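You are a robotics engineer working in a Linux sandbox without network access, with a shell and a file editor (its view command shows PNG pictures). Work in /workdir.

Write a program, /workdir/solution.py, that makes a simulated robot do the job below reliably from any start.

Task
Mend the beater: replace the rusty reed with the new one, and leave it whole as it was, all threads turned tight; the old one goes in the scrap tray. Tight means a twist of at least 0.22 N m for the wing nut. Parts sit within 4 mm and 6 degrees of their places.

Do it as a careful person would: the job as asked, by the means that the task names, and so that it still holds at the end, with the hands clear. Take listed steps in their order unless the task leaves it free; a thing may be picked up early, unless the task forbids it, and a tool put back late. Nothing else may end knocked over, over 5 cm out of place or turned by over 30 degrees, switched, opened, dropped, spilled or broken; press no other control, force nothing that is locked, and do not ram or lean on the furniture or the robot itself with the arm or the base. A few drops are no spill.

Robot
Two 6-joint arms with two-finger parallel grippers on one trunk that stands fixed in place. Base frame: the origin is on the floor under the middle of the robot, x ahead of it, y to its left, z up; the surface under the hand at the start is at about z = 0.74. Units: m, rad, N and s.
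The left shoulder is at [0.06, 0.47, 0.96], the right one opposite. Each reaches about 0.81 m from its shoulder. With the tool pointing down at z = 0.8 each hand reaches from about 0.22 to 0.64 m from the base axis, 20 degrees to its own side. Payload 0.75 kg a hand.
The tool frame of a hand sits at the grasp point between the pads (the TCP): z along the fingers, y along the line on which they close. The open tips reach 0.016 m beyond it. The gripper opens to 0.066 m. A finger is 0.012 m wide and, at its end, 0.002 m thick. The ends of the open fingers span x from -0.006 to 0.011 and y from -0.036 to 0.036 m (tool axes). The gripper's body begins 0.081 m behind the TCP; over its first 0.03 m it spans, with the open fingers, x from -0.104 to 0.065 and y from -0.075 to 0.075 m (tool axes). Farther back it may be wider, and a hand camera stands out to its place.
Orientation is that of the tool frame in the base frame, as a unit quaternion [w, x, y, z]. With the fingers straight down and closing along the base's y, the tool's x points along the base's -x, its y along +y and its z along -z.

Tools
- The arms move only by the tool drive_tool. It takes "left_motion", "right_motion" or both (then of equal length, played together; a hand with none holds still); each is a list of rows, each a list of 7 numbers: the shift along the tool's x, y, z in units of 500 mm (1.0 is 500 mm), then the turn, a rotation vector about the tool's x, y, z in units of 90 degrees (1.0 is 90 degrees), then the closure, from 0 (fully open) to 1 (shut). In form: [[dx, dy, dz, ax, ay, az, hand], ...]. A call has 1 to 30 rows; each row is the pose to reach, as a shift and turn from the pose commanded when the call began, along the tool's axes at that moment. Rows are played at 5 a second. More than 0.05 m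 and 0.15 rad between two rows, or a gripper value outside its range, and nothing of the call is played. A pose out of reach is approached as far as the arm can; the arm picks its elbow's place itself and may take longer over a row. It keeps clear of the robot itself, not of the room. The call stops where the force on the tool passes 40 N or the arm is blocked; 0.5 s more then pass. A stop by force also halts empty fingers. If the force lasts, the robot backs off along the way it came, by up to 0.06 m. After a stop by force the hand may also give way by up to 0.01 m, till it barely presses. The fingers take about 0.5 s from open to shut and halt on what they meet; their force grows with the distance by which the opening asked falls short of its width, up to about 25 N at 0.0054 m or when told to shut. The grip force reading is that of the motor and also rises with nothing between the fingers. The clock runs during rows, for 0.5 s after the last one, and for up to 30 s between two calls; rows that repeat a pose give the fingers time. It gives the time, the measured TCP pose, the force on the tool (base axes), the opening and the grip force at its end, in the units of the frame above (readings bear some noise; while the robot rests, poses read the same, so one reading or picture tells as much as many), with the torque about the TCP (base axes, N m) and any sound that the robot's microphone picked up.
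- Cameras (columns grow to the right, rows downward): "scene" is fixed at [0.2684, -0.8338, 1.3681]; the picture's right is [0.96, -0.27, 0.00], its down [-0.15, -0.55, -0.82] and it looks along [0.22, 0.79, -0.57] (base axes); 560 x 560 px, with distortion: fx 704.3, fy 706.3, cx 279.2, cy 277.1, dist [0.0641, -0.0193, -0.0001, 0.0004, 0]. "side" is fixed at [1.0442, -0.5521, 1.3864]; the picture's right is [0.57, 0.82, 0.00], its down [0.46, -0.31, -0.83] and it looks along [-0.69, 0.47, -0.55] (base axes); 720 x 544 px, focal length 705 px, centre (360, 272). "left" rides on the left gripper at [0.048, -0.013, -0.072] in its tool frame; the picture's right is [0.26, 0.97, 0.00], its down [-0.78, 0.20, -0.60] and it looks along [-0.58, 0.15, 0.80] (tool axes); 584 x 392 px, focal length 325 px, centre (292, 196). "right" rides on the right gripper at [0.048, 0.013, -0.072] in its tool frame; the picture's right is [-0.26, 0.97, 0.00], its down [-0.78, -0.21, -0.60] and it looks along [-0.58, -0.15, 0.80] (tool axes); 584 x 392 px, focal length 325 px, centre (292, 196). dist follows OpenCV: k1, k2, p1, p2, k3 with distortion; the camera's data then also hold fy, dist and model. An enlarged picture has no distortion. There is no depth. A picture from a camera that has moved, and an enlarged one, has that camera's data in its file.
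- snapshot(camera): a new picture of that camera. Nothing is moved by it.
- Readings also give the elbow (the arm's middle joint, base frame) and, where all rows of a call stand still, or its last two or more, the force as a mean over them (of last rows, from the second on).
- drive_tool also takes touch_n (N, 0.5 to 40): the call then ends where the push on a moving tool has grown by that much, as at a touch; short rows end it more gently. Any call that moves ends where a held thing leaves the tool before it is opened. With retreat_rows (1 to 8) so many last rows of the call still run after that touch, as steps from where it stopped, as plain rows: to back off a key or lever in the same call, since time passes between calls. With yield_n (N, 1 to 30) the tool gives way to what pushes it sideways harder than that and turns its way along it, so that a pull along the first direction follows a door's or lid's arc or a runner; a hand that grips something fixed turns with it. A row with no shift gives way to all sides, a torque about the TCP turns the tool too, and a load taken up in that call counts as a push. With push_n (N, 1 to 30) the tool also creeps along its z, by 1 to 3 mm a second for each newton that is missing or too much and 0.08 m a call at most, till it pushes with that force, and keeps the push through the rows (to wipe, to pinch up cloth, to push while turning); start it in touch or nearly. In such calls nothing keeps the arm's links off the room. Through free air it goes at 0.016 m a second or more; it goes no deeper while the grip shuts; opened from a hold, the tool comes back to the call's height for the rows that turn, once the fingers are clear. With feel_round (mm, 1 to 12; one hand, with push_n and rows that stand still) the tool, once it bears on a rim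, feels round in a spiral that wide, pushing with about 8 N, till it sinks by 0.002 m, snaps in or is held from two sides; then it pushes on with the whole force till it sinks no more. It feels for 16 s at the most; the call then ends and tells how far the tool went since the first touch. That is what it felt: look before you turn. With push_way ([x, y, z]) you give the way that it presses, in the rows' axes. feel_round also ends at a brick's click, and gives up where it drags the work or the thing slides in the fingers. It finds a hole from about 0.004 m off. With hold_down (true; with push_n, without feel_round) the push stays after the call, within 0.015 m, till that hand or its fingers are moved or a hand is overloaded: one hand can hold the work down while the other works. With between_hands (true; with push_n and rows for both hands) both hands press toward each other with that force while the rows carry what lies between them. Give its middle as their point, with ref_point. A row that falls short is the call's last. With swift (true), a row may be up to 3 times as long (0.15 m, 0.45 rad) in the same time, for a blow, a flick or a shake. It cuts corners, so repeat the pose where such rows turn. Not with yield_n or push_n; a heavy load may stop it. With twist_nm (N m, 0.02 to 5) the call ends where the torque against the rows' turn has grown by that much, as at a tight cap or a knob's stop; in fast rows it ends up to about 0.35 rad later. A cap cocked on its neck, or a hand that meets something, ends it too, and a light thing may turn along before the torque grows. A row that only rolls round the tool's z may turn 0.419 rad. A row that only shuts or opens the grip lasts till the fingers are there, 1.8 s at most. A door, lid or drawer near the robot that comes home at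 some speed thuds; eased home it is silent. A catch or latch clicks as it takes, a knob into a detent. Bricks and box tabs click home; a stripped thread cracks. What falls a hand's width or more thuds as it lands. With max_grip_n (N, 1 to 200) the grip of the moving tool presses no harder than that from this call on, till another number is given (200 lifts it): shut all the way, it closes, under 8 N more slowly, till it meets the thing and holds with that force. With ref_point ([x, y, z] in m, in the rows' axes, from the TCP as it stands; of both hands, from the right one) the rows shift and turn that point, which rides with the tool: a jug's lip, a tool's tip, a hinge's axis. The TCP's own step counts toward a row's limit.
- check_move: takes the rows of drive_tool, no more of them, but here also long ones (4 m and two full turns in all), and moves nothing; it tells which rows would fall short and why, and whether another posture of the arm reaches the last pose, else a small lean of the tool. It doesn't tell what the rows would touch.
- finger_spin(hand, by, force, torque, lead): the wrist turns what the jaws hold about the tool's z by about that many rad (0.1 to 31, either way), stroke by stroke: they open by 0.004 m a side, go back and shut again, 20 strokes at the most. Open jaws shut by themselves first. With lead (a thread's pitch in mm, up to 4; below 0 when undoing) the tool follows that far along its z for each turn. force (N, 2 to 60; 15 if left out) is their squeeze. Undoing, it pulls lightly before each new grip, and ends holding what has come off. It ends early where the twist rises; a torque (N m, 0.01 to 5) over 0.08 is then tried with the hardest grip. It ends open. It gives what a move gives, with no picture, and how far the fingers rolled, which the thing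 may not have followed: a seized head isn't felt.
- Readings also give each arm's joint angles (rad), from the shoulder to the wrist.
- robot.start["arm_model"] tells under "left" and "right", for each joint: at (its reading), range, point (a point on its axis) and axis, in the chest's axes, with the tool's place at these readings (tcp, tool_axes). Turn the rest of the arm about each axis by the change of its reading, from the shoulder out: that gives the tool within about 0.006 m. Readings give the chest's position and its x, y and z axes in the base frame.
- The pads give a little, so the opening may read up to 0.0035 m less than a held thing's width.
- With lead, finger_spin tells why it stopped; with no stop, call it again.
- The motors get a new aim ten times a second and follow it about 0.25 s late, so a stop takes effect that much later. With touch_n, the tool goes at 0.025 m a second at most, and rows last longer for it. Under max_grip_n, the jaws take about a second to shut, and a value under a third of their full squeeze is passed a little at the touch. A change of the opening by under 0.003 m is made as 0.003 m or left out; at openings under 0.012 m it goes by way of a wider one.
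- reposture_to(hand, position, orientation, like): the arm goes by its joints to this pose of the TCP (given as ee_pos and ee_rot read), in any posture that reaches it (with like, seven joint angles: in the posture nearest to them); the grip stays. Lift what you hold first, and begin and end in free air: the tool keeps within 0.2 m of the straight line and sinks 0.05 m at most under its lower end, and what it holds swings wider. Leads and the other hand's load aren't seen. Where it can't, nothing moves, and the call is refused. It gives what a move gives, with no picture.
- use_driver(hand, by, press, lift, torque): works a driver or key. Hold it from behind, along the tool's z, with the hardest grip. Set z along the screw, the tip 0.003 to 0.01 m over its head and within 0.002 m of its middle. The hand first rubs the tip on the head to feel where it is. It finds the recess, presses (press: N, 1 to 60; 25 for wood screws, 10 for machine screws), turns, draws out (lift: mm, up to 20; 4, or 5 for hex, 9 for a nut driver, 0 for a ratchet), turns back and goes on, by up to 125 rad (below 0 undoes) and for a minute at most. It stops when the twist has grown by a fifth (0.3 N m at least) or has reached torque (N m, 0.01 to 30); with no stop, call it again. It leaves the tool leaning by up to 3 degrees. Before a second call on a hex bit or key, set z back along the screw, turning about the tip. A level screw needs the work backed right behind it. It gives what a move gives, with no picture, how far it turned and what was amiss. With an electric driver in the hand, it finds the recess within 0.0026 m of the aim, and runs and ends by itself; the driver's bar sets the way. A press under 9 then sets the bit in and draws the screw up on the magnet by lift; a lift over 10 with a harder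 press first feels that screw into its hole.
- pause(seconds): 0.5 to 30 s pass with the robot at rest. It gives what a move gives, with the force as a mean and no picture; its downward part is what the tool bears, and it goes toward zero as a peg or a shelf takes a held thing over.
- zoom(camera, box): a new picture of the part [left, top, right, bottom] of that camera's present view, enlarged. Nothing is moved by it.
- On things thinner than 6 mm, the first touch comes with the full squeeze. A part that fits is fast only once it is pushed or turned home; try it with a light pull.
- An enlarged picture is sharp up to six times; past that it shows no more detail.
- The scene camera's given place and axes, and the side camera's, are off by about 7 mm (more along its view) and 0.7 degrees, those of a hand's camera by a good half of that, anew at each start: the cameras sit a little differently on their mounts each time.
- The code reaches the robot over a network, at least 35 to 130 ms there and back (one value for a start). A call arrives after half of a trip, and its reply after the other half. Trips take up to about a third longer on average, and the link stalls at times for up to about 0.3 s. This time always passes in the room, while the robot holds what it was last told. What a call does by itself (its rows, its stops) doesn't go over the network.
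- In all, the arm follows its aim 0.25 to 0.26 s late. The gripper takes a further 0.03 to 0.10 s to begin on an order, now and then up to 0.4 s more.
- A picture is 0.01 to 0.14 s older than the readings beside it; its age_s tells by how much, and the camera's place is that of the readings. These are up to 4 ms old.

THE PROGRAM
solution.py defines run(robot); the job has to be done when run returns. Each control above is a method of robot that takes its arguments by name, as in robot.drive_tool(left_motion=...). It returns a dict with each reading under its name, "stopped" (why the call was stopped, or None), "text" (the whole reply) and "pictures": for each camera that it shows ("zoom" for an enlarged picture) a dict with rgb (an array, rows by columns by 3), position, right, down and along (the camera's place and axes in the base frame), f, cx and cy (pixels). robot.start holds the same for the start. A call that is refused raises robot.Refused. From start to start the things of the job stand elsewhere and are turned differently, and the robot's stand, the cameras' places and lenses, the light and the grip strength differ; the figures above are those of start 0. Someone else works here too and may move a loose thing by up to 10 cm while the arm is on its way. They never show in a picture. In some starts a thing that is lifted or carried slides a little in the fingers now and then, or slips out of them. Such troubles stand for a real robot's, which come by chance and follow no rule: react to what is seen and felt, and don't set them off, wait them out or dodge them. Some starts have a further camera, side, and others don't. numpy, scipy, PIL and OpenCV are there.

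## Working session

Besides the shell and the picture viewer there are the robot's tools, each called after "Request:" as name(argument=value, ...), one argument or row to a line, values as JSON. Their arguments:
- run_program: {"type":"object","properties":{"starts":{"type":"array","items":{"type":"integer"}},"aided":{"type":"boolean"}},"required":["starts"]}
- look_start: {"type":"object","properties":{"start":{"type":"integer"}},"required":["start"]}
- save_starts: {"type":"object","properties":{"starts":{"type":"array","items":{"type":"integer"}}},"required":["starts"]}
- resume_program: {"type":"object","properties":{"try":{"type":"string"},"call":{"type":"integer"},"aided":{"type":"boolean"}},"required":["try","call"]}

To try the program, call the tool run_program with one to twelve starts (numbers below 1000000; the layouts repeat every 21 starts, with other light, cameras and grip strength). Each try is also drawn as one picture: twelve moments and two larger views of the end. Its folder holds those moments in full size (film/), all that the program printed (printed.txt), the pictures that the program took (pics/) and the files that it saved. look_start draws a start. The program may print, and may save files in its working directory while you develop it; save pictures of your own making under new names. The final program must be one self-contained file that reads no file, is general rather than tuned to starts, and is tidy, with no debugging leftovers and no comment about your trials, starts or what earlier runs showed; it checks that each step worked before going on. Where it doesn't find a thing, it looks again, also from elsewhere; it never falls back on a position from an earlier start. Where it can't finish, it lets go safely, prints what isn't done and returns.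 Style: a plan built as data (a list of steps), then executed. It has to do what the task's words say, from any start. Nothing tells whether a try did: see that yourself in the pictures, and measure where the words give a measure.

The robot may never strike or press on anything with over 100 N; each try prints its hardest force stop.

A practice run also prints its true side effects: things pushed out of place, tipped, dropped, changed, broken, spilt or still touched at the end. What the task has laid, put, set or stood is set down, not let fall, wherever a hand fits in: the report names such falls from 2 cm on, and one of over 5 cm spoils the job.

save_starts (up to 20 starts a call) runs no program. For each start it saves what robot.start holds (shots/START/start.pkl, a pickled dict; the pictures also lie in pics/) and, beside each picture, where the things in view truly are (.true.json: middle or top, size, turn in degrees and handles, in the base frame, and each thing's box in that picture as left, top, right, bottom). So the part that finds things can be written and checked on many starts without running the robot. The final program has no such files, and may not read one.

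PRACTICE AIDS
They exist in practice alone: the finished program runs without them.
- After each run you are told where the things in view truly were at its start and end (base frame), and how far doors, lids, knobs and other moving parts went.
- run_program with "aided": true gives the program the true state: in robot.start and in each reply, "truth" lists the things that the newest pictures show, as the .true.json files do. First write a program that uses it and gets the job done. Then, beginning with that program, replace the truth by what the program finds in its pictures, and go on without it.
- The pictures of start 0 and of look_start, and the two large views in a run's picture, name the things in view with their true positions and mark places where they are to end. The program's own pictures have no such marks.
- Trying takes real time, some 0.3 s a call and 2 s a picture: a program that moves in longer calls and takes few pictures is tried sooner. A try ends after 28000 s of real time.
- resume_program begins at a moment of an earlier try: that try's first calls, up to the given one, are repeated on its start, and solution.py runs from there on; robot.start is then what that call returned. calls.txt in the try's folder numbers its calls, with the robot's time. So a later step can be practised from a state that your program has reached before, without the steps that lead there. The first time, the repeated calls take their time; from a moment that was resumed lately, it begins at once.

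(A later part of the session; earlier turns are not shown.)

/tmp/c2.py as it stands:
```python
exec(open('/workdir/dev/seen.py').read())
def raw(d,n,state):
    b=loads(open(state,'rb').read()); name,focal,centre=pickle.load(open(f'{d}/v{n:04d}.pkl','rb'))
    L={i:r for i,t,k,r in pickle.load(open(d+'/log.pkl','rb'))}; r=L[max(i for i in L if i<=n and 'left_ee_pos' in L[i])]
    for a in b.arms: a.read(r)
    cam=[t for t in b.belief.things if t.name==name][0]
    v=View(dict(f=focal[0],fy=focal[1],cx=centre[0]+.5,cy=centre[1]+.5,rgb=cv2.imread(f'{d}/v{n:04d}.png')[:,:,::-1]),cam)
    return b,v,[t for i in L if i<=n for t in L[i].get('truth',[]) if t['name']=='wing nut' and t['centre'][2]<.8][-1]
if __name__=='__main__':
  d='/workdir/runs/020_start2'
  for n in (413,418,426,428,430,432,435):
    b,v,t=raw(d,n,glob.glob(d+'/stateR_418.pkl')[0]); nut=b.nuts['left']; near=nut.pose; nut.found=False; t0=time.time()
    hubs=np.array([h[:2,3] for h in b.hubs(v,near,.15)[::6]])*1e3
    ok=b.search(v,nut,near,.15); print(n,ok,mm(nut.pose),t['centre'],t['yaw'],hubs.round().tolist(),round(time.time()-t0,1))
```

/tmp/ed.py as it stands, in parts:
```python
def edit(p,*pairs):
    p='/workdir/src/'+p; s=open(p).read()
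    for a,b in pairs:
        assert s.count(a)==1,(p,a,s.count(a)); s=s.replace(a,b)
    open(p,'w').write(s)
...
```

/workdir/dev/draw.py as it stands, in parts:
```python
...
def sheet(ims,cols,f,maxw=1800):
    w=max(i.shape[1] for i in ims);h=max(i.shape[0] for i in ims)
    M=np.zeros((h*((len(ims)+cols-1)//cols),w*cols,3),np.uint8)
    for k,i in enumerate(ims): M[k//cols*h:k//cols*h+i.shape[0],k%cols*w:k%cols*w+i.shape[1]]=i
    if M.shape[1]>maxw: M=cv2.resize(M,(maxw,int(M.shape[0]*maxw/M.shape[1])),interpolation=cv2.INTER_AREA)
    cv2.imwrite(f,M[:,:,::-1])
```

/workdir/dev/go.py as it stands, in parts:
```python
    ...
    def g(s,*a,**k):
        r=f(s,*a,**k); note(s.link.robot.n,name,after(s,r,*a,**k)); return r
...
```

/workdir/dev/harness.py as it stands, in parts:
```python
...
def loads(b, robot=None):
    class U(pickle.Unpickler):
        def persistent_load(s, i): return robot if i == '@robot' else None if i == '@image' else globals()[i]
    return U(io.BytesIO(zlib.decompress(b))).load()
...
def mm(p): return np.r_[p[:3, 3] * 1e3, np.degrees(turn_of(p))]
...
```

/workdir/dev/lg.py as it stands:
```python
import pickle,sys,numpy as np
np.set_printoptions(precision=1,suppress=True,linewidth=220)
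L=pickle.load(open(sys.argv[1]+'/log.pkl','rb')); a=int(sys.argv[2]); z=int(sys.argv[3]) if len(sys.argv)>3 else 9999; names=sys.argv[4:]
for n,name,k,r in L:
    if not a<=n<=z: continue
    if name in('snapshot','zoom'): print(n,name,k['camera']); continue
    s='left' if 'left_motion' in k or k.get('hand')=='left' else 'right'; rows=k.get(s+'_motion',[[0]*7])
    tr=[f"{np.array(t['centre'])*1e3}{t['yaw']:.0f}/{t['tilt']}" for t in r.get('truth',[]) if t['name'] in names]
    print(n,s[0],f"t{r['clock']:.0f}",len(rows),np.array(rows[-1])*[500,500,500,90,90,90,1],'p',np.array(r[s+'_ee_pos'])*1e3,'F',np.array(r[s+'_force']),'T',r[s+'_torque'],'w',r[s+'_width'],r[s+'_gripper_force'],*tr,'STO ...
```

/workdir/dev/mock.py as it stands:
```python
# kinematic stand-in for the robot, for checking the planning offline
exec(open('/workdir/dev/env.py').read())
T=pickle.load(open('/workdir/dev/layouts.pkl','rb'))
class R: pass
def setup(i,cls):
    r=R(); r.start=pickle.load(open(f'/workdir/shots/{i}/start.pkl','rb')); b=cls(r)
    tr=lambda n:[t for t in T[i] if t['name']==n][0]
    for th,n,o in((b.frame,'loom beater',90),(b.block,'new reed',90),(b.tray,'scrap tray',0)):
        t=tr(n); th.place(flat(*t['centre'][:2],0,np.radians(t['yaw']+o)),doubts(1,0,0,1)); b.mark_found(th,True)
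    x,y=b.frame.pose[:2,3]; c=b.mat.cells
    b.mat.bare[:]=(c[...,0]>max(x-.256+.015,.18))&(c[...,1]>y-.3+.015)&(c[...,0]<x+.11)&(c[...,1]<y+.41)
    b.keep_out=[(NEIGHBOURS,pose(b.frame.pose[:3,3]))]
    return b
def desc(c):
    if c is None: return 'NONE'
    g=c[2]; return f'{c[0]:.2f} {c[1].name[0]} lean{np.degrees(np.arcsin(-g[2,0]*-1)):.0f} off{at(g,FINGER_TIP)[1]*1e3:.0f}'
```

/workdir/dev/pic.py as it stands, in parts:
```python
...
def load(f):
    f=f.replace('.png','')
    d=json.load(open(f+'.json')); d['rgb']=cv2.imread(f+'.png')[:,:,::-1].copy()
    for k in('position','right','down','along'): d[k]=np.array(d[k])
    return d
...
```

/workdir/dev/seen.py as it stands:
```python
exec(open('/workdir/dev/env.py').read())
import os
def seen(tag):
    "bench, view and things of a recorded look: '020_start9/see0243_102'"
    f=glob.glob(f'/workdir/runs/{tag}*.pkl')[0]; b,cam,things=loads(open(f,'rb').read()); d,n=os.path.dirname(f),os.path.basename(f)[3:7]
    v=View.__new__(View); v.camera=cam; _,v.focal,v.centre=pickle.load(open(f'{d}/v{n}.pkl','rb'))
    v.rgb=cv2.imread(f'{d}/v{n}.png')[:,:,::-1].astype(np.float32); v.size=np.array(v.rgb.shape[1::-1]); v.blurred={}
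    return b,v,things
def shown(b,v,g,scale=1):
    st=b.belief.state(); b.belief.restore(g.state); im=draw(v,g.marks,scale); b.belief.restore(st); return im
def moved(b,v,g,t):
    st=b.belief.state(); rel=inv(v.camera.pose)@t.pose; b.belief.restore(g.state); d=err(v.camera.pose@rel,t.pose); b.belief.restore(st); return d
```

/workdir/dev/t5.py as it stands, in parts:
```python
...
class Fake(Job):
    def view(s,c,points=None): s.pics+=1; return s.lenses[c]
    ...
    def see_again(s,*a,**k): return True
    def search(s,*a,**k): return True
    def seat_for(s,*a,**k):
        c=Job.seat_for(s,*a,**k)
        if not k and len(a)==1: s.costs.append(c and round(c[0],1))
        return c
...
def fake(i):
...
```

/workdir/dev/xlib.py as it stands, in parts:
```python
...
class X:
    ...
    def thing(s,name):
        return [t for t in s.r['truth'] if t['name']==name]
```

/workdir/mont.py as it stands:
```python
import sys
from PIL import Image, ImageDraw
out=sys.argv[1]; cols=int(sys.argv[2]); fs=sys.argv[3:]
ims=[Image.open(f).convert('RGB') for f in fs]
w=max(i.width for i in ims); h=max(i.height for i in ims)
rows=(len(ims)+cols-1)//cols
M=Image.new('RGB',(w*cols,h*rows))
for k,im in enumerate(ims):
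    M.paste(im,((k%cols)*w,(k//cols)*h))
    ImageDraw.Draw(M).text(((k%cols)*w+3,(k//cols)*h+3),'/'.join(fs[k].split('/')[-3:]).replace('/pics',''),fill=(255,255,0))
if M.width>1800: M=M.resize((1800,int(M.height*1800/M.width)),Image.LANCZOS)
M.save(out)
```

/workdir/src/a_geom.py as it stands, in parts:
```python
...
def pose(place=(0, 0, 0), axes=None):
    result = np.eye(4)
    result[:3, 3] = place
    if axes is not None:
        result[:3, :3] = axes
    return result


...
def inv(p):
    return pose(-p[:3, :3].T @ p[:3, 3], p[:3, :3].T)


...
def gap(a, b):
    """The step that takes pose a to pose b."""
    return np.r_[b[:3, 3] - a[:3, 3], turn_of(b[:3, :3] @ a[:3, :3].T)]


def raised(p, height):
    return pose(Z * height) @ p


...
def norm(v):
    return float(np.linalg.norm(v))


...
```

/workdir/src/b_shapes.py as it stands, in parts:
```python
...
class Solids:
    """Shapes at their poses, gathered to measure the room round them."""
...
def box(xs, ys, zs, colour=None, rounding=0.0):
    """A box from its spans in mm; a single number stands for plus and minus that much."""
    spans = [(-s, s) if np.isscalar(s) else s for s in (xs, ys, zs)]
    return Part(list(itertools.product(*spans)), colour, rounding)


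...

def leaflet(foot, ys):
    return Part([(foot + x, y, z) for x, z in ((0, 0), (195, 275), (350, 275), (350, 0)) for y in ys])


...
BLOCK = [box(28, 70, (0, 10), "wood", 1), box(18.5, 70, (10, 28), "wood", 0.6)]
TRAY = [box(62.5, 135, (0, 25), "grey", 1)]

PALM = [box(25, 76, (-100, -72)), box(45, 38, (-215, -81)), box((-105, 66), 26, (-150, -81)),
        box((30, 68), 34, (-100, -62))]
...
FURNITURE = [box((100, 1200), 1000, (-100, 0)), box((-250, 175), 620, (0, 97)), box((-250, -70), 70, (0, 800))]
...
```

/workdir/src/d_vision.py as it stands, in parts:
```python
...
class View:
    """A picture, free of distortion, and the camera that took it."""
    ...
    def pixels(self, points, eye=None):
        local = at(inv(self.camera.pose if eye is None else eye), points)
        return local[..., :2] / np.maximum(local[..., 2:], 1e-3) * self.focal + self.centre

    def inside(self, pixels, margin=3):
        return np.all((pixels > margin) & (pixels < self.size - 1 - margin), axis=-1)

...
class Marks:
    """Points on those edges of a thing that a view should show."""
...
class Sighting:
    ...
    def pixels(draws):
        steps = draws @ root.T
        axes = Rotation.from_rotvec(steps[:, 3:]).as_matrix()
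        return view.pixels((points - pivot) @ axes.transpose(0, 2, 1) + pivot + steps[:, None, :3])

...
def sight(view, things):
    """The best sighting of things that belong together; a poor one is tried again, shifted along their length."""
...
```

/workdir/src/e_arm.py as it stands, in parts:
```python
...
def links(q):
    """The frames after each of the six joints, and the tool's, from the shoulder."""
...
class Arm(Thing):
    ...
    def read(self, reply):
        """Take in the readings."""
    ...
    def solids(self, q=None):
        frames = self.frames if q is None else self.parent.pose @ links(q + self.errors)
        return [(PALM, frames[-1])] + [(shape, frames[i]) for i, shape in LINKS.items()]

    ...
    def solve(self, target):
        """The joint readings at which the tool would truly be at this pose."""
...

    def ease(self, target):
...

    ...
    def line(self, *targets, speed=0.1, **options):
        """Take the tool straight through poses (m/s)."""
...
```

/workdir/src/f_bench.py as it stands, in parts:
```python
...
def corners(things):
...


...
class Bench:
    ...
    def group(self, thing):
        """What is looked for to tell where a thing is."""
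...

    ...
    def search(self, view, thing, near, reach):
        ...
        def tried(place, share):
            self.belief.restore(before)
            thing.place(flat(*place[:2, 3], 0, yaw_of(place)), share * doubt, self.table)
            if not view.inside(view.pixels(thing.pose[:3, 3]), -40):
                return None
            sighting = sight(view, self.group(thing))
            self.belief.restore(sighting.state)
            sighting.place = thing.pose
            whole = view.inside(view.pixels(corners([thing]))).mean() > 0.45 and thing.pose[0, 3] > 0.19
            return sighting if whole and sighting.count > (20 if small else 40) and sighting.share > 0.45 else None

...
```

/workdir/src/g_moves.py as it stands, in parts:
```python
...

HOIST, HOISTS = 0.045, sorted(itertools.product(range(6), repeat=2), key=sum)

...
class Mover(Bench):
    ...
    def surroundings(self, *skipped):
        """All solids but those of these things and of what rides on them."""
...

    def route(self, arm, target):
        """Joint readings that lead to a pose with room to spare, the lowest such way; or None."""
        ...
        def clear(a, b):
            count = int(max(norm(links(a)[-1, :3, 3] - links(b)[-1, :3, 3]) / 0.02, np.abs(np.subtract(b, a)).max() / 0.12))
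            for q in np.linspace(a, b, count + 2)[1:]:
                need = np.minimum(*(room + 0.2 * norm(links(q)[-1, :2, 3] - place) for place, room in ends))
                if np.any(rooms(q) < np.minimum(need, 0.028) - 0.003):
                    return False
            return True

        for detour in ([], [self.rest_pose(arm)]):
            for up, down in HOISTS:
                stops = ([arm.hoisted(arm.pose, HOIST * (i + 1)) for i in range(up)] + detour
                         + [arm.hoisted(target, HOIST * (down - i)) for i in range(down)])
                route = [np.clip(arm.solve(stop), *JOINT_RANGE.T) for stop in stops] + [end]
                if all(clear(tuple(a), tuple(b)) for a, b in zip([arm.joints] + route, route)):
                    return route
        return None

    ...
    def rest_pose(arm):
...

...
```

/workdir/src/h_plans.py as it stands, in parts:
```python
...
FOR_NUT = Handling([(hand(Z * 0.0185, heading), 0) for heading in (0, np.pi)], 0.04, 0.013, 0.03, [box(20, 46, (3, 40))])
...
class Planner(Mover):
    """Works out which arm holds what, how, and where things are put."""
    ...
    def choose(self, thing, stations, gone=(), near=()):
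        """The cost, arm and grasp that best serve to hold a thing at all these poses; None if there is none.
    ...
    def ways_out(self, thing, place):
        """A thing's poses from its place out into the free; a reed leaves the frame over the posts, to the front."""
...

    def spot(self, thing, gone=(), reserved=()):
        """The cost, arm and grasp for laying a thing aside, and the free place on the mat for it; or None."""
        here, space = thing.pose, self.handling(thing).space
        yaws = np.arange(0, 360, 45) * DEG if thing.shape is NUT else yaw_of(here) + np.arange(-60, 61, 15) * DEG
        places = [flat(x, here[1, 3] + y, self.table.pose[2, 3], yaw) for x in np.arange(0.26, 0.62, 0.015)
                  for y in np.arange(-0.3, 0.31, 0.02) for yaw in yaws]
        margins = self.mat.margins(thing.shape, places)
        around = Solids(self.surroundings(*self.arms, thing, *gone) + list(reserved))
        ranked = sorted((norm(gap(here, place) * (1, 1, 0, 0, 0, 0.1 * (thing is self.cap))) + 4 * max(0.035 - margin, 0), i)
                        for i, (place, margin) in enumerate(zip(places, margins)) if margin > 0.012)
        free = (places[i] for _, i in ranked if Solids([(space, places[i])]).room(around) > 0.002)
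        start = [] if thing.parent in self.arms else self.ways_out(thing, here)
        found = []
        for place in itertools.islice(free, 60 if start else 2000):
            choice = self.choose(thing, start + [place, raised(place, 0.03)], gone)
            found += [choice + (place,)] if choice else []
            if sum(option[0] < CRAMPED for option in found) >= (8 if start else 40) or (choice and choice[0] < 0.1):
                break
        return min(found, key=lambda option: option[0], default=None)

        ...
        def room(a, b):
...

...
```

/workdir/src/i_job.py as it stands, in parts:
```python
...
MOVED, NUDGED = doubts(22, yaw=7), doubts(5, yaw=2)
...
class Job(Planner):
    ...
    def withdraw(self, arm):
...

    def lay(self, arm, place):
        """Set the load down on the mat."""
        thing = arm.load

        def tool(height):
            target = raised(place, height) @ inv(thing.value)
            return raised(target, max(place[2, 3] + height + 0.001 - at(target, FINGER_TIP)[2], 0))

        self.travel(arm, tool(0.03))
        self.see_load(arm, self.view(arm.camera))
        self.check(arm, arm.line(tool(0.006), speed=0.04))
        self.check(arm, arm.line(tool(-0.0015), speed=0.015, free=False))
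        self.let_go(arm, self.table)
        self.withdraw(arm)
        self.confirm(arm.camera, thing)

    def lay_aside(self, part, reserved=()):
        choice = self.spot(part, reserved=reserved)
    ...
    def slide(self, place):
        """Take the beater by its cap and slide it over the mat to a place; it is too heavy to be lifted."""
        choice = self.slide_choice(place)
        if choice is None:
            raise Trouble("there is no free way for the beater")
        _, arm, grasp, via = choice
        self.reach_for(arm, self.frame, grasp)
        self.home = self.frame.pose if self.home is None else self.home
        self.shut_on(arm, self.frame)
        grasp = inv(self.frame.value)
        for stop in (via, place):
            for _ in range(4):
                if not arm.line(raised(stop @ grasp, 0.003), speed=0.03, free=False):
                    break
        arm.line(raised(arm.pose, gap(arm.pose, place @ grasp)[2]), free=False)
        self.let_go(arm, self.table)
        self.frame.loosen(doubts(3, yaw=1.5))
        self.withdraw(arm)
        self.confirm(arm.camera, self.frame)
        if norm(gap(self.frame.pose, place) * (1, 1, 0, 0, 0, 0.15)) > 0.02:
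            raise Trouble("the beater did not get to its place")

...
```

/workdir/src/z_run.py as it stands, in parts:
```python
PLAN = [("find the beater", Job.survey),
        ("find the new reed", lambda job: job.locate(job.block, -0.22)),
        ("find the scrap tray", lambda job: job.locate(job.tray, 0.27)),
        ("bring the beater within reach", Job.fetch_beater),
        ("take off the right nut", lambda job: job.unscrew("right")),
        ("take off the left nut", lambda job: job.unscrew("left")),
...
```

```bash
cd /workdir; python dev/lg.py runs/010_start19 178 184 'rusty reed' 'reed cap' | cut -c1-250; python dev/lg.py runs/010_start1 210 213 'rusty reed' 'new reed' | cut -c1-250; grep -n -E 'TROUBLE|left nut|shut_on' runs/021_start19/trace.txt | cut -c1-170 | tail -14; python mont.py /tmp/m.png 3 $(ls runs/021_start7/v030[4-9].png runs/021_start7/v031*.png runs/021_start7/v032[3-7].png | head -9)
```

```text
178 l t411 2 [-0.9  0.8 -0.  -0.2 -0.3 -0.9  0.2] p [373.    4.1 871.4] F [ 0.1 -0.8 -1.7] T [0.1, 0.14, 0.01] w 0.0558 0.1 [368.   0. 863.]-90/0 [368.  -1. 815.]-90/0  
179 l t412 2 [ 0.7 -0.3  2.1 -0.  -0.   0.8  0.2] p [373.8   3.4 868.5] F [  7.6 -11.3  -0.1] T [0.16, 0.16, 0.05] w 0.0558 0.0 [368.   0. 863.]-90/0 [368.  -1. 815.]-90/0  
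180 l t413 2 [ 2.  -1.6 -0.   0.4  0.6 -0.8  0.2] p [372.3   5.8 868.5] F [ 1.9 -2.2 -3. ] T [-0.16, -0.17, -0.02] w 0.0558 0.1 [368.   0. 863.]-90/0 [368.  -1. 815.]-90/0  
181 l t415 4 [0.  0.  0.  0.  0.  0.  0.6] p [372.9   6.3 869.2] F [-0.3 -0.1 -0.1] T [-0.14, -0.19, -0.04] w 0.0337 29.2 [368.   0. 863.]-90/0 [368.  -1. 815.]-90/0  
182 l t417 10 [ -8.8   4.8 -53.7  -0.5  -0.5  -0.5   0.6] p [374.3   5.2 916.4] F [ 1.5 -1.8 -4.9] T [-0.17, -0.07, 0.0] w 0.0337 29.3 [368.   0. 910.]-90/0 [368.  -1. 815.]-90/0  
183 snapshot left
184 l t421 12 [  25.7 -117.7  139.     1.2    0.3    2.1    0.6] p [285.    6.3 923.7] F [ 1.5 -2.8  1. ] T [0.18, 0.08, -0.03] w 0.0248 0.1 [173. -92. 174.]-110/87 [368.  -1. 815.]-90/0 STOP 
210 r t490 2 [-0.3 -0.9  0.1  0.   0.   0.9  0.4] p [ 474.3 -305.4  837.8] F [2.3 1.4 1.9] T [-0.02, 0.23, -0.03] w 0.0396 0.1 [ 469. -307.  795.]-4/0 [495. 193. 750.]-14/90  
211 r t491 2 [ -3.9  -0.3 -13.6  -0.4  -1.7  -0.7   0.4] p [ 474.3 -306.2  839.7] F [ 6.6  2.7 -4.6] T [0.14, -0.14, -0.04] w 0.0396 0.0 [ 469. -307.  795.]-4/0 [495. 193. 750.]-14/90  
212 r t492 4 [0. 0. 0. 0. 0. 0. 1.] p [ 474.5 -306.8  840.3] F [ 5.4  2.7 -0.5] T [0.11, -0.05, -0.05] w 0.0114 27.5 [ 469. -308.  795.]-4/1 [495. 193. 750.]-14/90  
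213 r t495 8 [ -4.6  -3.4 -43.9   0.2  -0.5   0.5   1. ] p [ 475.4 -308.8  881.3] F [-1.6 -0.1 -0.6] T [-0.03, -0.09, 0.03] w 0.0033 0.0 [ 471. -269.  762.]-4/112 [495. 193. 750.]-14/90 STOP 
25:[5] take off the left nut call 114 t 295
41:174 shut_on left left nut w0.0389
45:191 shut_on right cap w0.0337
49:213 shut_on left rusty reed w0.0073
52:231 shut_on right new reed w0.0066
85:303 shut_on right cap w0.0337
97:336 shut_on right right nut w0.037
130:[11] screw the left nut on tight call 421 t 921
131:430 shut_on left left nut w0.0373
135:436 TROUBLE ('the left nut sits askew in the fingers',) carry_out><lambda>>screw_on>fit>watch
137:455 shut_on left left nut w0.037
169:543 shut_on right beater w0.0337
170:549 TROUBLE ('the beater did not get to its place',) <module>>run>carry_out>return_beater>slide
171:559 shut_on right beater w0.0337
```

View /tmp/m.png

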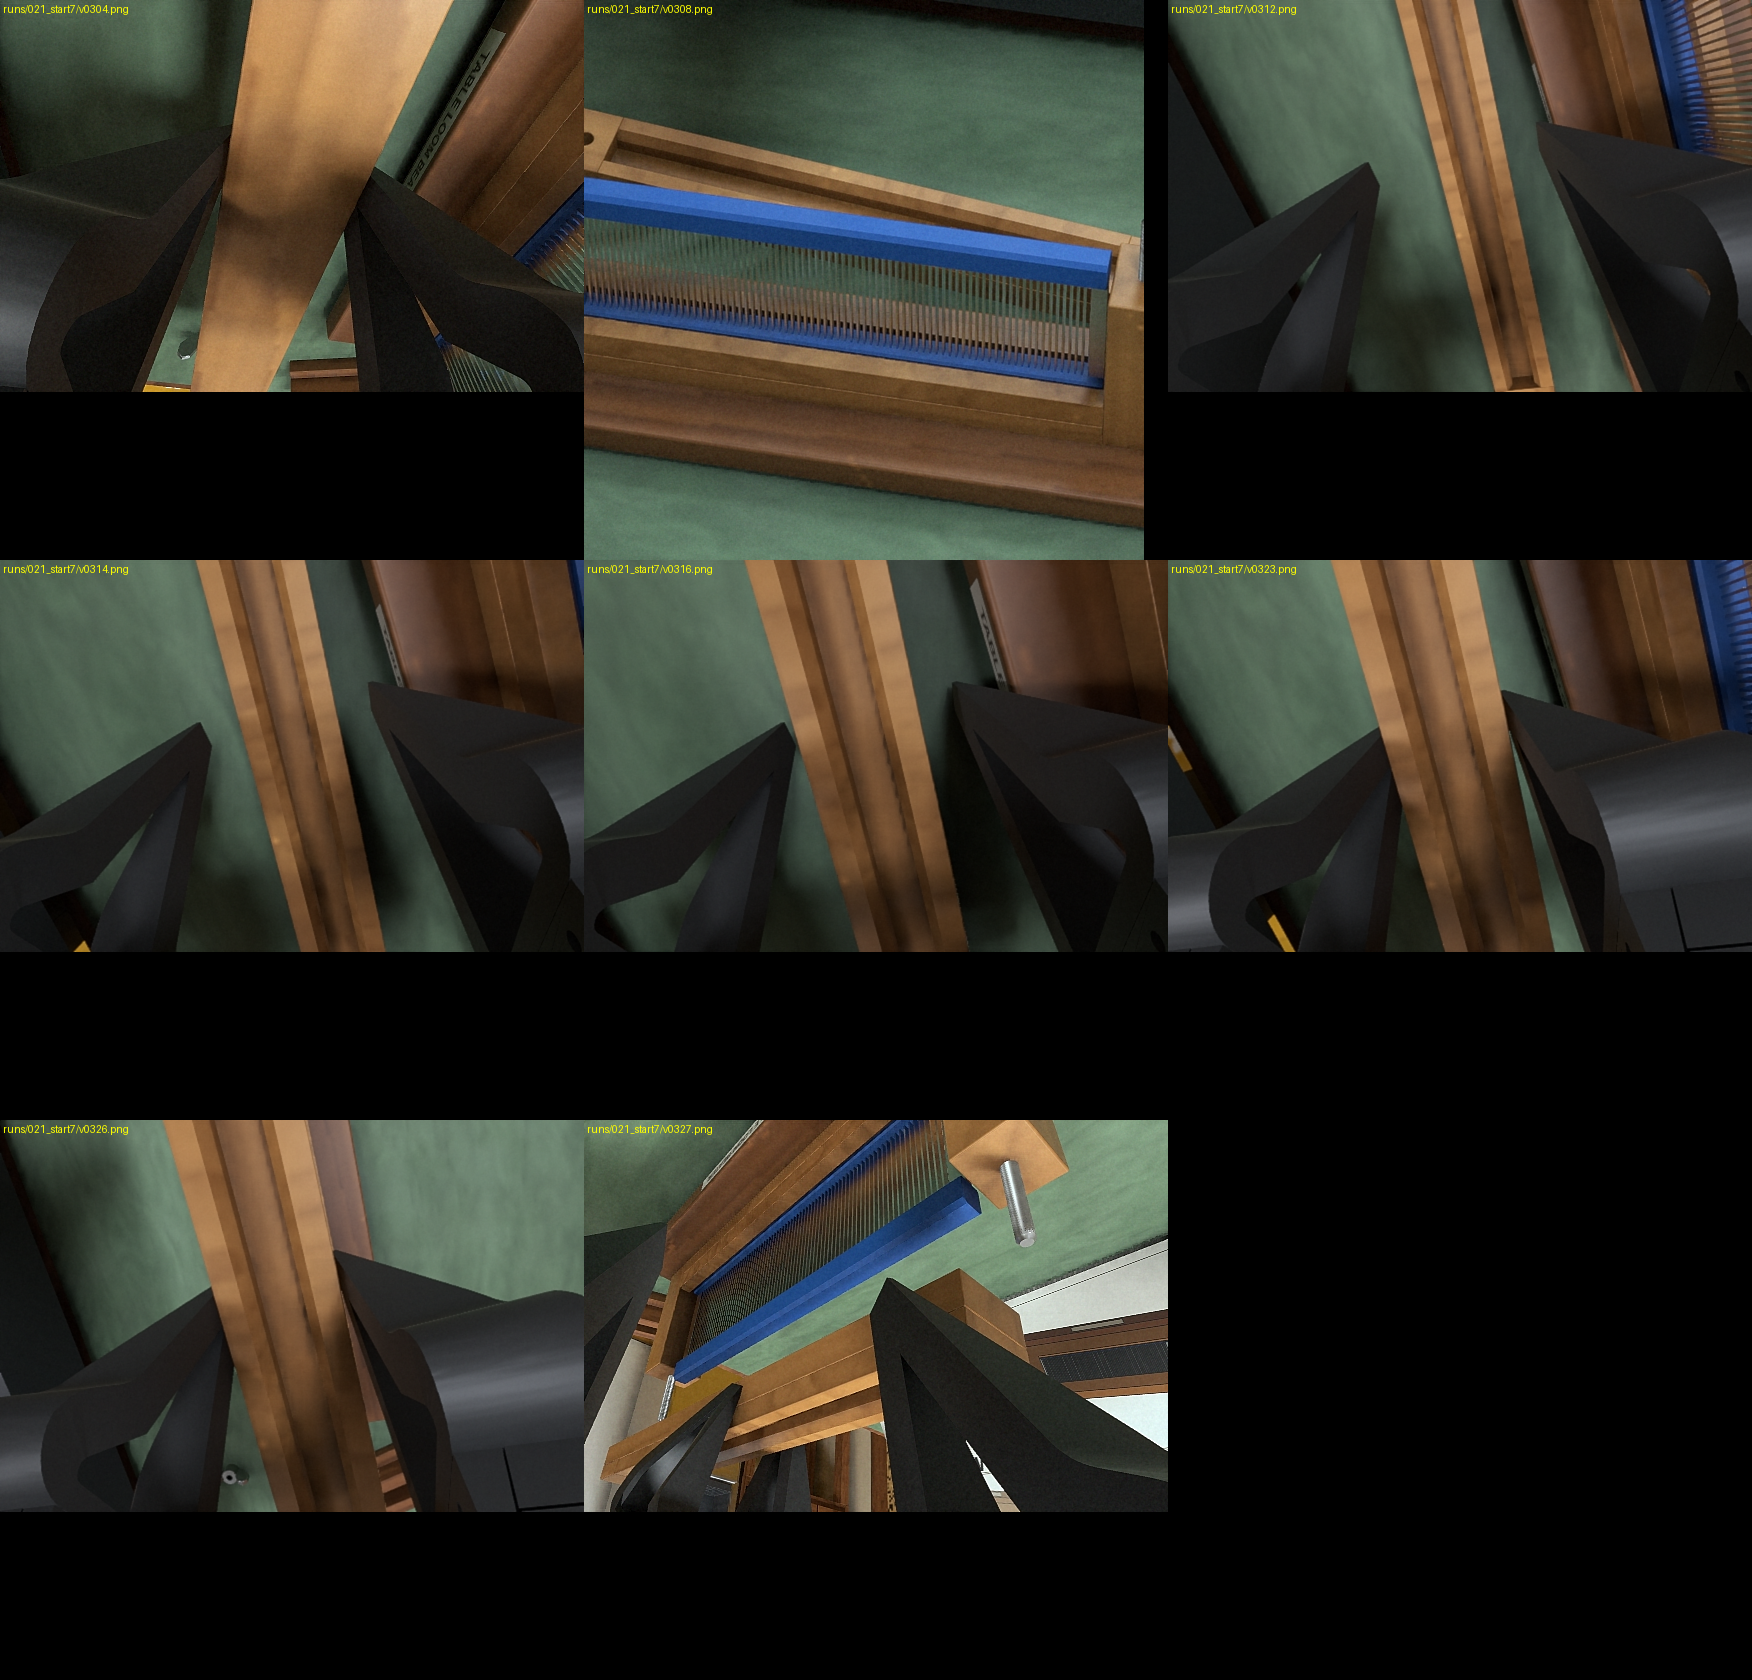

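```bash
cd /workdir; export OMP_NUM_THREADS=1 OPENBLAS_NUM_THREADS=1; mkdir -p old/v21; cp src/* old/v21/; cat /tmp/ed.py; python - <<'E'
exec(open('/tmp/ed.py').read())
edit('b_shapes.py',("def leaflet(foot, ys):",'''def by_rim(part):
    """The part, to be known by its top edges alone."""
    part.edges = part.edges[part.edges[:, :2, 2].min(axis=1) == part.corners[:, 2].max()]
    return part


def leaflet(foot, ys):'''),('TRAY = [box(62.5, 135, (0, 25), "grey", 1)]','TRAY = [by_rim(box(62.5, 135, (0, 25), "grey", 1))]'))
edit('h_plans.py',("np.arange(0.26, 0.62, 0.015)","np.arange(0.215, 0.62, 0.015)"),
("""        ranked = sorted((norm(gap(here, place) * (1, 1, 0, 0, 0, 0.1 * (thing is self.cap))) + 4 * max(0.035 - margin, 0), i)
                        for i, (place, margin) in enumerate(zip(places, margins)) if margin > 0.012)
        free = (places[i] for _, i in ranked if Solids([(space, places[i])]).room(around) > 0.002)""",
"""        edgy = 4 * np.maximum(0.035 - margins, 0) + 4 * np.maximum(0.26 - np.array(places)[:, 0, 3], 0)
        weights = (1, 1, 0, 0, 0, 0.1 * (thing is self.cap))
        ranked = sorted(np.flatnonzero(margins > 0.012), key=lambda i: norm(gap(here, places[i]) * weights) + edgy[i])
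        free = ((places[i], edgy[i]) for i in ranked if Solids([(space, places[i])]).room(around) > 0.002)"""),
("""        for place in itertools.islice(free, 60 if start else 2000):
            choice = self.choose(thing, start + [place, raised(place, 0.03)], gone)
            found += [choice + (place,)] if choice else []""",
"""        for place, drawback in itertools.islice(free, 60 if start else 2000):
            choice = self.choose(thing, start + [place, raised(place, 0.03)], gone)
            found += [(choice[0] + drawback,) + choice[1:] + (place,)] if choice else []"""))
edit('i_job.py',("""        grasp = inv(self.frame.value)
        for stop in (via, place):
            for _ in range(4):
                if not arm.line(raised(stop @ grasp, 0.003), speed=0.03, free=False):
                    break
""","""        grasp, offset = inv(self.frame.value), arm.offset
        for stop in (via, via, place, place, place):      # a repeated move makes up for what the drag kept back
            arm.line(raised(stop @ grasp, 0.0015), speed=0.03)
        arm.offset = offset
"""),("(1, 1, 0, 0, 0, 0.15)) > 0.02:","(1, 1, 0, 0, 0, 0.15)) > 0.025:"),
("""        self.withdraw(arm)
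        self.view(arm.camera)

    # ---- fitting""","""        self.withdraw(arm)

    # ---- fitting"""))
E
cat dev/env.py | head -20; python - <<'E'
__name__='x'
exec(open('/tmp/c2.py').read())
b=loads(open('/workdir/runs/021_start2/stateR_223.pkl','rb').read()); print('tray after find',mm(b.tray.pose),b.tray.found, b.astray)
for s in (1,14,19,2,4,6,7,9):
  out=[]
  for l in open(f'/workdir/runs/021_start{s}/sees.txt'):
    if 'tray' in l:
      b,v,th=seen(f'021_start{s}/'+l.split()[0]); g=sight(v,th); out.append(f'{g.count} {g.share:.2f} {g.surprise:.0f} {moved(b,v,g,th[0])[:3].round()}')
  print(s,' | '.join(out))
d='/workdir/runs/021_start2'
def raw2(d,n,state):
    b=loads(open(state,'rb').read()); name,focal,centre=pickle.load(open(f'{d}/v{n:04d}.pkl','rb'))
    L={i:r for i,t,k,r in pickle.load(open(d+'/log.pkl','rb'))}; r=L[max(i for i in L if i<=n and 'left_ee_pos' in L[i])]
    for a in b.arms: a.read(r)
    cam=[t for t in b.belief.things if t.name==name][0]
    return b,View(dict(f=focal[0],fy=focal[1],cx=centre[0]+.5,cy=centre[1]+.5,rgb=cv2.imread(f'{d}/v{n:04d}.png')[:,:,::-1]),cam)
for n in (217,219,223):
    b,v=raw2(d,n,d+'/stateR_220.pkl'); g=sight(v,[b.tray]); print(n,g.count,round(g.share,2),round(g.surprise,1),moved(b,v,g,b.tray), b.see_again(v,b.tray,MOVED))
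b,v=raw2(d,223,d+'/stateR_220.pkl'); near=b.tray.pose; b.tray.found=False; print(b.search(v,b.tray,near,.15),mm(b.tray.pose))
E
```

```text
def edit(p,*pairs):
    p='/workdir/src/'+p; s=open(p).read()
    for a,b in pairs:
        assert s.count(a)==1,(p,a,s.count(a)); s=s.replace(a,b)
    open(p,'w').write(s)
def between(p,a,b,new):
    p='/workdir/src/'+p; s=open(p).read(); i=s.index(a); j=s.index(b,i) if b else len(s)
    open(p,'w').write(s[:i]+new+s[j:])
import glob,sys
sys.path.insert(0,'/workdir/dev')
from pic import load
import pickle,json,time
for f in sorted(glob.glob('/workdir/src/*.py')): exec(compile(open(f).read(),f,'exec'))
exec(open('/workdir/dev/draw.py').read())
np.set_printoptions(precision=2,suppress=True,linewidth=200)
def harness():
    exec(open('/workdir/dev/harness.py').read().split('_see, _view, _k')[0],globals())
harness()
tray after find [ 549.17  101.1   738.     -0.     -0.   -167.72] True []
1 113 0.95 2 [ 0.  1. -0.] | 86 0.94 1 [-3.  2.  0.] | 16 0.95 2 [-2. -3. -2.]
14 85 0.95 2 [ 0.  0. -1.] | 113 0.98 3 [ 2.  1. -1.] | 65 1.00 2 [-1.  1. -1.]
19 61 0.99 2 [-3. -0.  1.] | 114 0.96 6 [ 1.  4. -1.] | 20 1.00 1 [-1.  1. -1.]
2 68 0.99 6 [-3.  1. -1.] | 113 0.92 7 [-3.  1. -2.]
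4 84 0.98 4 [-1. -2. -2.] | 111 1.00 1 [ 3.  2. -1.] | 20 0.96 0 [0. 0. 0.]
6 107 0.93 6 [-1. -5. -2.] | 66 0.96 3 [-1. -1. -1.] | 18 1.00 2 [-0.  2. -0.]
7 86 0.98 5 [-4.  2. -2.] | 112 0.99 3 [ 3.  5. -1.] | 41 0.98 2 [-0.  2.  1.]
9 112 0.88 1 [-1.  0. -1.] | 90 0.94 1 [-3.  2.  0.] | 43 1.00 3 [ 1. -2.  1.]
217 17 1.0 3.4 [-0.68  1.95 -0.74  0.19  0.16  0.11] False
219 22 1.0 9.1 [-2.95  2.29 -1.12  0.24  0.44  0.07] True
223 53 0.42 0.2 [-0.04  0.2   0.18  0.02 -0.    0.  ] True
True [ 549.15  101.1   738.     -0.     -0.   -167.73]
```

```bash
cd /workdir; export OMP_NUM_THREADS=1 OPENBLAS_NUM_THREADS=1; cat >> dev/seen.py <<'E'
def raw2(d,n,state):
    d='/workdir/runs/'+d; b=loads(open(glob.glob(f'{d}/{state}*.pkl')[0],'rb').read()); name,focal,centre=pickle.load(open(f'{d}/v{n:04d}.pkl','rb'))
    L={i:r for i,t,k,r in pickle.load(open(d+'/log.pkl','rb'))}; r=L[max(i for i in L if i<=n and 'left_ee_pos' in L[i])]
    for a in b.arms: a.read(r)
    b.truth={t['name']:t for t in L[n].get('truth',r.get('truth',[]))}
    cam=[t for t in b.belief.things if t.name==name][0]
    return b,View(dict(f=focal[0],fy=focal[1],cx=centre[0]+.5,cy=centre[1]+.5,rgb=cv2.imread(f'{d}/v{n:04d}.png')[:,:,::-1]),cam)
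E
python - <<'E'
exec(open('/workdir/dev/seen.py').read())
b,v=raw2('021_start2',223,'stateR_220'); g=sight(v,[b.tray]); ims=[shown(b,v,g,1.2)]
near=b.tray.pose; b.tray.found=False; print(b.search(v,b.tray,near,.15),mm(b.tray.pose)); g=sight(v,[b.tray]); print(g.count,g.share); ims.append(shown(b,v,g,1.2))
sheet(ims,2,'/tmp/m.png')
E
```

```text
True [ 549.15  101.1   738.     -0.     -0.   -167.73]
59 0.9383160626706715
```

View /tmp/m.png

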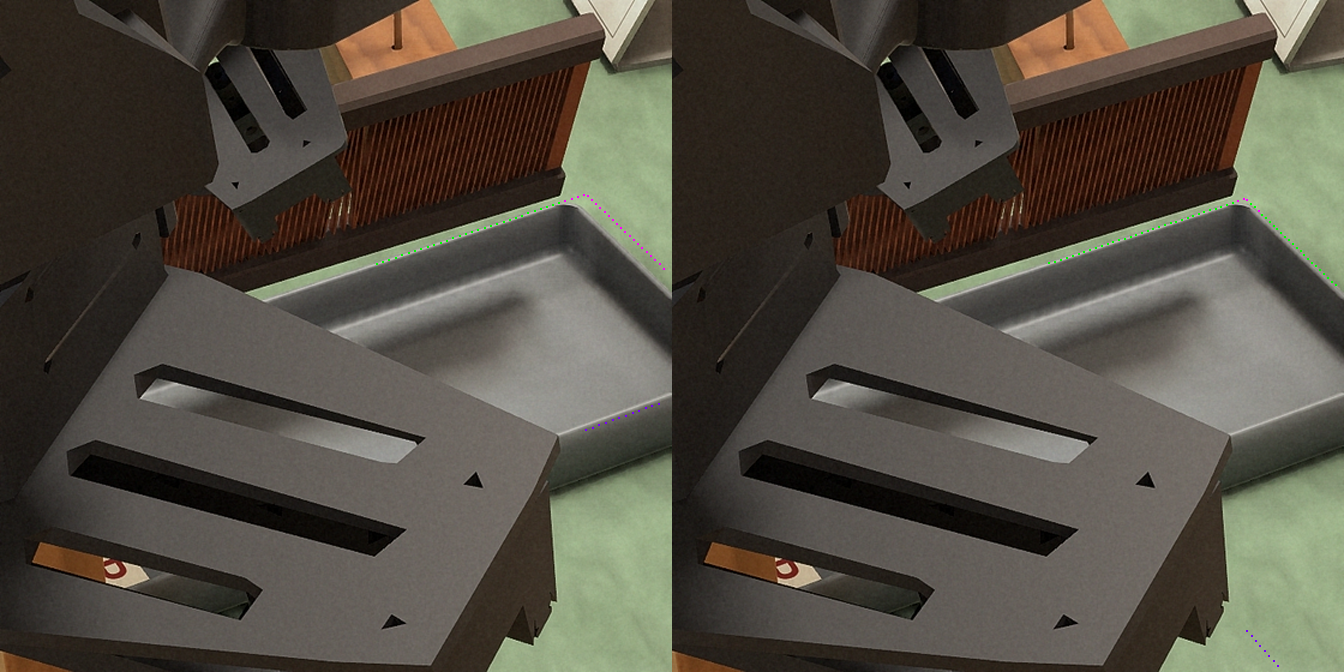

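```bash
cd /workdir; export OMP_NUM_THREADS=1 OPENBLAS_NUM_THREADS=1; python - <<'E'
exec(open('/tmp/ed.py').read())
edit('f_bench.py',("""            whole = view.inside(view.pixels(corners([thing]))).mean() > 0.45 and thing.pose[0, 3] > 0.19
""","""            outline = sum(Marks(view, part, anywhere=True).outline.sum() for part in self.group(thing))
            whole = sighting.count > 0.55 * outline and thing.pose[0, 3] > 0.19
"""))
E
ls dev; cat dev/t5.py | head -60; (python dev/t5.py 0 1 2 3 4 5 6 7 8 9 10 > /tmp/a.txt 2>&1 & python dev/t5.py 11 12 13 14 15 16 17 18 19 20 > /tmp/b.txt 2>&1; wait); cat /tmp/a.txt /tmp/b.txt | cut -c1-220
```

```text
a4.py
calib1.py
calib2.py
carry.py
draw.py
e1.py
e2.py
e3.py
e4.py
e5.py
e6.py
e7.py
env.py
go.py
harness.py
layouts.pkl
lg.py
mock.py
pic.py
reg.py
rel.py
replay.py
seen.py
shapefit.py
slips.py
t5.py
xlib.py
# whole plan on an ideal kinematic robot, vision replaced
exec(open('/workdir/dev/mock.py').read())
class Fake(Job):
    def view(s,c,points=None): s.pics+=1; return s.lenses[c]
    def see(s,*a,**k): return True
    def see_again(s,*a,**k): return True
    def search(s,*a,**k): return True
    def seat_for(s,*a,**k):
        c=Job.seat_for(s,*a,**k)
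        if not k and len(a)==1: s.costs.append(c and round(c[0],1))
        return c
    costs=[]
_ch=Planner.choose
def fake(i):
    b=setup(i,Fake); b.pics=0; b.rows=0; b.calls=0; b.mat.add=lambda v:None
    def call(tool,**k): return {'stopped':None}
    b.link.call=call
    for a in b.arms:
        def drive(aims,openings=None,a=a,**o):
            op=np.broadcast_to(a.opening if openings is None else openings,len(aims)); b.rows+=len(aims); b.calls+=1
            a.aim=aims[-1]; a.opening=float(op[-1]); a.joints=a.aim+DROOP-DRAG*a.way; a.cached=None
            a.width=0.007 if a.opening<.01 else .033 if abs(a.opening-.022)<1e-4 else .039 if abs(a.opening-.031)<1e-4 or abs(a.opening-.028)<1e-4 else a.opening
            near=min(b.nuts.values(),key=lambda n:norm(n.pose[:3,3]-a.pose[:3,3])); a.twist=.4*(near.value[2,3]<NUT_SEAT and a.width==.039)
            for s,t in zip((-1,1),a.fingers): t.value=pose(Y*s*a.width/2)
        a.drive=drive
    return b
for i in [int(a) for a in sys.argv[1:]] or range(21):
    b=fake(i); b.costs=[]; out=[]; wp=sp=None; t0=time.time()
    try:
        for w,step in PLAN:
            step(b); out.append(round(b.rows*.2+b.calls*.6))
            if w.startswith('bring'): wp=mm(b.frame.pose)[[0,1,5]].round()
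            if w=='take off the cap': sp=desc(b.scrap_place())
    except Trouble as e: out+=[w,str(e)]
    print(i,out[-2:],[str(c) for c in b.costs[::2]],'pics',b.pics,wp,sp,f'{time.time()-t0:.0f}s',flush=True)
0 [745, 747] ['0.0', '0.1', '0.0', '0.0'] pics 133 [350. -95.  -0.] 0.26 l lean-24 off0 7s
1 [732, 735] ['0.0', '0.0', '0.0', '0.0'] pics 130 [350. -30. -10.] 0.07 l lean-18 off0 7s
2 [737, 740] ['0.0', '0.1', '0.1', '0.0'] pics 133 [ 350. -105.   10.] 0.21 l lean-24 off13 7s
3 [734, 737] ['0.1', '0.0', '0.1', '0.0'] pics 134 [360.  45.   0.] 0.00 l lean-0 off0 8s
4 [742, 745] ['0.0', '0.0', '0.0', '0.1'] pics 130 [360. -40.  -0.] 0.10 l lean-18 off0 8s
5 [749, 752] ['0.0', '0.0', '0.1', '0.0'] pics 134 [360.  15.   0.] 0.01 l lean-6 off0 8s
6 [689, 695] ['0.2', '0.0', '0.0', '0.0'] pics 126 [410.  45.   0.] 0.01 l lean-6 off0 4s
7 [758, 764] ['0.1', '0.0', '0.0', '0.0'] pics 134 [360.  30.  -0.] 0.00 l lean-0 off0 7s
8 [737, 740] ['0.1', '0.0', '0.2', '0.0'] pics 134 [360.  30.   0.] 0.00 l lean-0 off0 8s
9 [732, 735] ['0.0', '0.1', '0.0', '0.1'] pics 133 [ 350. -125.   20.] 0.46 l lean-30 off13 9s
10 [741, 743] ['0.0', '0.1', '0.0', '0.0'] pics 130 [350. -90. -10.] 0.42 l lean-24 off0 9s
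11 [754, 757] ['0.0', '0.0', '0.1', '0.0'] pics 130 [360. -25.  -0.] 0.14 l lean-12 off0 9s
12 [754, 757] ['0.1', '0.1', '0.0', '0.1'] pics 134 [350.  45.   0.] 0.00 l lean-0 off0 8s
13 [756, 759] ['0.0', '0.1', '0.1', '0.0'] pics 129 [350. -90.  20.] 0.23 l lean-24 off0 8s
14 [746, 749] ['0.0', '0.1', '0.1', '0.0'] pics 128 [ 360. -125.   10.] 0.52 l lean-30 off13 16s
15 [735, 738] ['0.0', '0.0', '0.1', '0.0'] pics 134 [360.  15.   0.] 0.01 l lean-6 off0 8s
16 [731, 734] ['0.0', '0.1', '0.1', '0.0'] pics 130 [350. -55.  -0.] 0.08 l lean-18 off0 8s
17 [757, 759] ['0.0', '0.1', '0.0', '0.0'] pics 130 [370. -45.   0.] 0.11 l lean-18 off0 8s
18 [689, 695] ['0.1', '0.1', '2.0', '0.0'] pics 126 [410.  -5.   0.] 0.07 l lean-18 off0 5s
19 [751, 754] ['0.0', '0.0', '0.1', '0.1'] pics 130 [380. -10.  -0.] 0.05 l lean-12 off0 9s
20 [749, 751] ['0.0', '0.0', '0.0', '0.0'] pics 130 [360. -25.  -0.] 0.04 l lean-12 off0 8s
```

```bash
cd /workdir; export OMP_NUM_THREADS=1 OPENBLAS_NUM_THREADS=1; python - <<'E'
exec(open('/tmp/ed.py').read())
edit('g_moves.py',("HOIST, HOISTS = 0.045, sorted(itertools.product(range(6), repeat=2), key=sum)","HOIST, HOISTS = 0.035, list(itertools.product(range(8), repeat=2))"),
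("""        for detour in ([], [self.rest_pose(arm)]):
            for up, down in HOISTS:
""","""        lows = np.array([arm.pose[2, 3], target[2, 3]])
        for detour in ([], [self.rest_pose(arm)]):
            for up, down in sorted(HOISTS, key=lambda counts: max(lows + HOIST * np.array(counts)) + 0.001 * sum(counts)):
"""))
E
python - <<'E'
exec(open('/workdir/dev/seen.py').read())
b,v,th=seen('021_start7/see0304'); arm=b.left
c=b.seat_for(b.cap); tgt=b.ways_out(b.cap,b.frame.pose@c[3])[-1]@inv(b.cap.value); t0=time.time()
r=b.route(arm,tgt); print(mm(arm.pose)[:3],[ (arm.parent.pose@links(q+arm.errors)[-1])[:3,3].round(3).tolist() for q in r],time.time()-t0)
E
cat >> dev/t5.py <<'E'
E
python - <<'E'
import sys; sys.argv=['x','99']
src=open('/workdir/dev/t5.py').read().split('for i in [int')[0]; exec(src)
for i in (18,6,7):
    b=fake(i); b.costs=[]
    for w,step in PLAN[:7]: step(b)
    print(i,'frame',mm(b.frame.pose)[[0,1,5]],'cap',mm(b.cap.pose)[[0,1,5]],[mm(n.pose)[[0,1,5]] for n in b.nuts.values()],'block',mm(b.block.pose)[[0,1,5]],'tray',mm(b.tray.pose)[[0,1,5]])
E
```

```text
[274.39  31.46 805.39] [[0.274, 0.031, 0.84], [0.274, 0.031, 0.875], [0.274, 0.031, 0.91], [0.274, 0.031, 0.945], [0.383, 0.03, 0.919]] 0.029407739639282227
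18 frame [410.  -5.   0.] cap [305.11  -5.03  -0.03] [array([335.04, 183.99,  90.  ]), array([ 244.98, -133.98,    0.01])] block [ 367. -220.   92.] tray [428. 286. -89.]
6 frame [410.01  45.    -0.  ] cap [305.15  45.1   -0.04] [array([335.  , 233.85,  90.  ]), array([ 289.94, -164.03,  135.  ])] block [ 470. -188.   80.] tray [ 425.  321. -101.]
7 frame [360.    30.01  -0.  ] cap [260.  30.  -0.] [array([425.13, 218.93,  90.  ]), array([ 259.92, -158.99,   90.  ])] block [ 406. -181.  109.] tray [419. 336. -70.]
```

```bash
cd /workdir; export OMP_NUM_THREADS=1 OPENBLAS_NUM_THREADS=1; python - <<'E'
import sys; sys.argv=['x','99']
src=open('/workdir/dev/t5.py').read().split('for i in [int')[0]; exec(src)
b=fake(18); b.costs=[]
for w,step in PLAN[:10]: step(b)
nut=b.nuts['right']; arm=b.right
for g,_ in FOR_NUT.grasps:
    t=nut.pose@g; print(arm.ease(t),[round(Solids(arm.solids(arm.solve(t))).room(Solids([s]))*1e3,1) for s in b.surroundings(*b.arms,nut)], [Solids([([p],t)]).room(Solids([(FURNITURE,b.table.pose)])) for p in PALM])
rows=[''.join('#' if c else '.' for c in r[30:190:2]) for r in b.mat.bare[10:110:3]]
print('\n'.join(rows))
E
```

```text
0.36993131796579953 [np.float64(40.0), np.float64(40.0), np.float64(40.0), np.float64(40.0), np.float64(40.0), np.float64(40.0), np.float64(2.0), np.float64(40.0)] [np.float64(0.04), np.float64(0.025028396704317085), np.float64(0.004029055900915346), np.float64(0.002028616461262678)]
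0.36993131796579976 [np.float64(40.0), np.float64(40.0), np.float64(40.0), np.float64(40.0), np.float64(40.0), np.float64(40.0), np.float64(2.5), np.float64(40.0)] [np.float64(0.04), np.float64(0.025028396704317113), np.float64(0.0024999999957181496), np.float64(0.04)]
................................................................................
................................................................................
................................................................................
.................###############################################################
.................###############################################################
.................###############################################################
.................###############################################################
.................###############################################################
.................###############################################################
.................###############################################################
.................###############################################################
.................###############################################################
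.................###############################################################
.................###############################################################
.................###############################################################
.................###############################################################
.................###############################################################
.................###############################################################
.................###############################################################
.................###############################################################
.................###############################################################
.................###############################################################
.................###############################################################
.................###############################################################
.................###############################################################
................................................................................
................................................................................
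................................................................................
................................................................................
................................................................................
................................................................................
................................................................................
................................................................................
................................................................................
```

```bash
cd /workdir; export OMP_NUM_THREADS=1 OPENBLAS_NUM_THREADS=1; python - <<'E'
exec(open('/tmp/ed.py').read())
edit('h_plans.py',("start + [place, raised(place, 0.03)], gone)","start + [raised(place, -0.006), raised(place, 0.03)], gone)"))
E
python - <<'E'
import sys; sys.argv=['x','99']
src=open('/workdir/dev/t5.py').read().split('for i in [int')[0]; exec(src)
sp=Planner.spot
def spot(s,t,*a,**k):
    t0=time.time(); c=sp(s,t,*a,**k); print('  ',t.name,c and (round(c[0],2),mm(c[3])[[0,1,5]]),round(time.time()-t0,1),end=''); return c
Planner.spot=spot
for i in (18,6):
    b=fake(i); b.costs=[]
    for w,step in PLAN: step(b)
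    print(b.costs)
E
```

```text
   cap (np.float64(0.07), array([305.,  -5.,   0.])) 0.3   cap (np.float64(0.07), array([305.,  -5.,   0.])) 0.2   right nut (np.float64(2.06), array([ 245., -114.,  180.])) 0.8   cap (np.float64(0.07), array([305.,  -5.,  -0.])) 0.2   left nut (np.float64(0.0), array([335., 184.,  90.])) 0.3   cap (np.float64(0.07), array([305.,  -5.,  -0.])) 0.3[np.float64(0.1), np.float64(0.1), np.float64(0.1), np.float64(0.0), np.float64(2.0), np.float64(0.0), np.float64(0.0), np.float64(0.0)]
   cap (np.float64(0.01), array([305.,  45.,   0.])) 0.3   cap (np.float64(0.01), array([305.,  45.,   0.])) 0.3   right nut (np.float64(0.0), array([ 290., -164.,  135.])) 0.4   cap (np.float64(0.01), array([305.,  45.,  -0.])) 0.3   left nut (np.float64(0.05), array([335., 234.,  90.])) 0.3   cap (np.float64(0.01), array([305.,  45.,   0.])) 0.3[np.float64(0.2), np.float64(0.0), np.float64(0.0), np.float64(0.0), np.float64(0.0), np.float64(0.0), np.float64(0.0), np.float64(0.0)]
```

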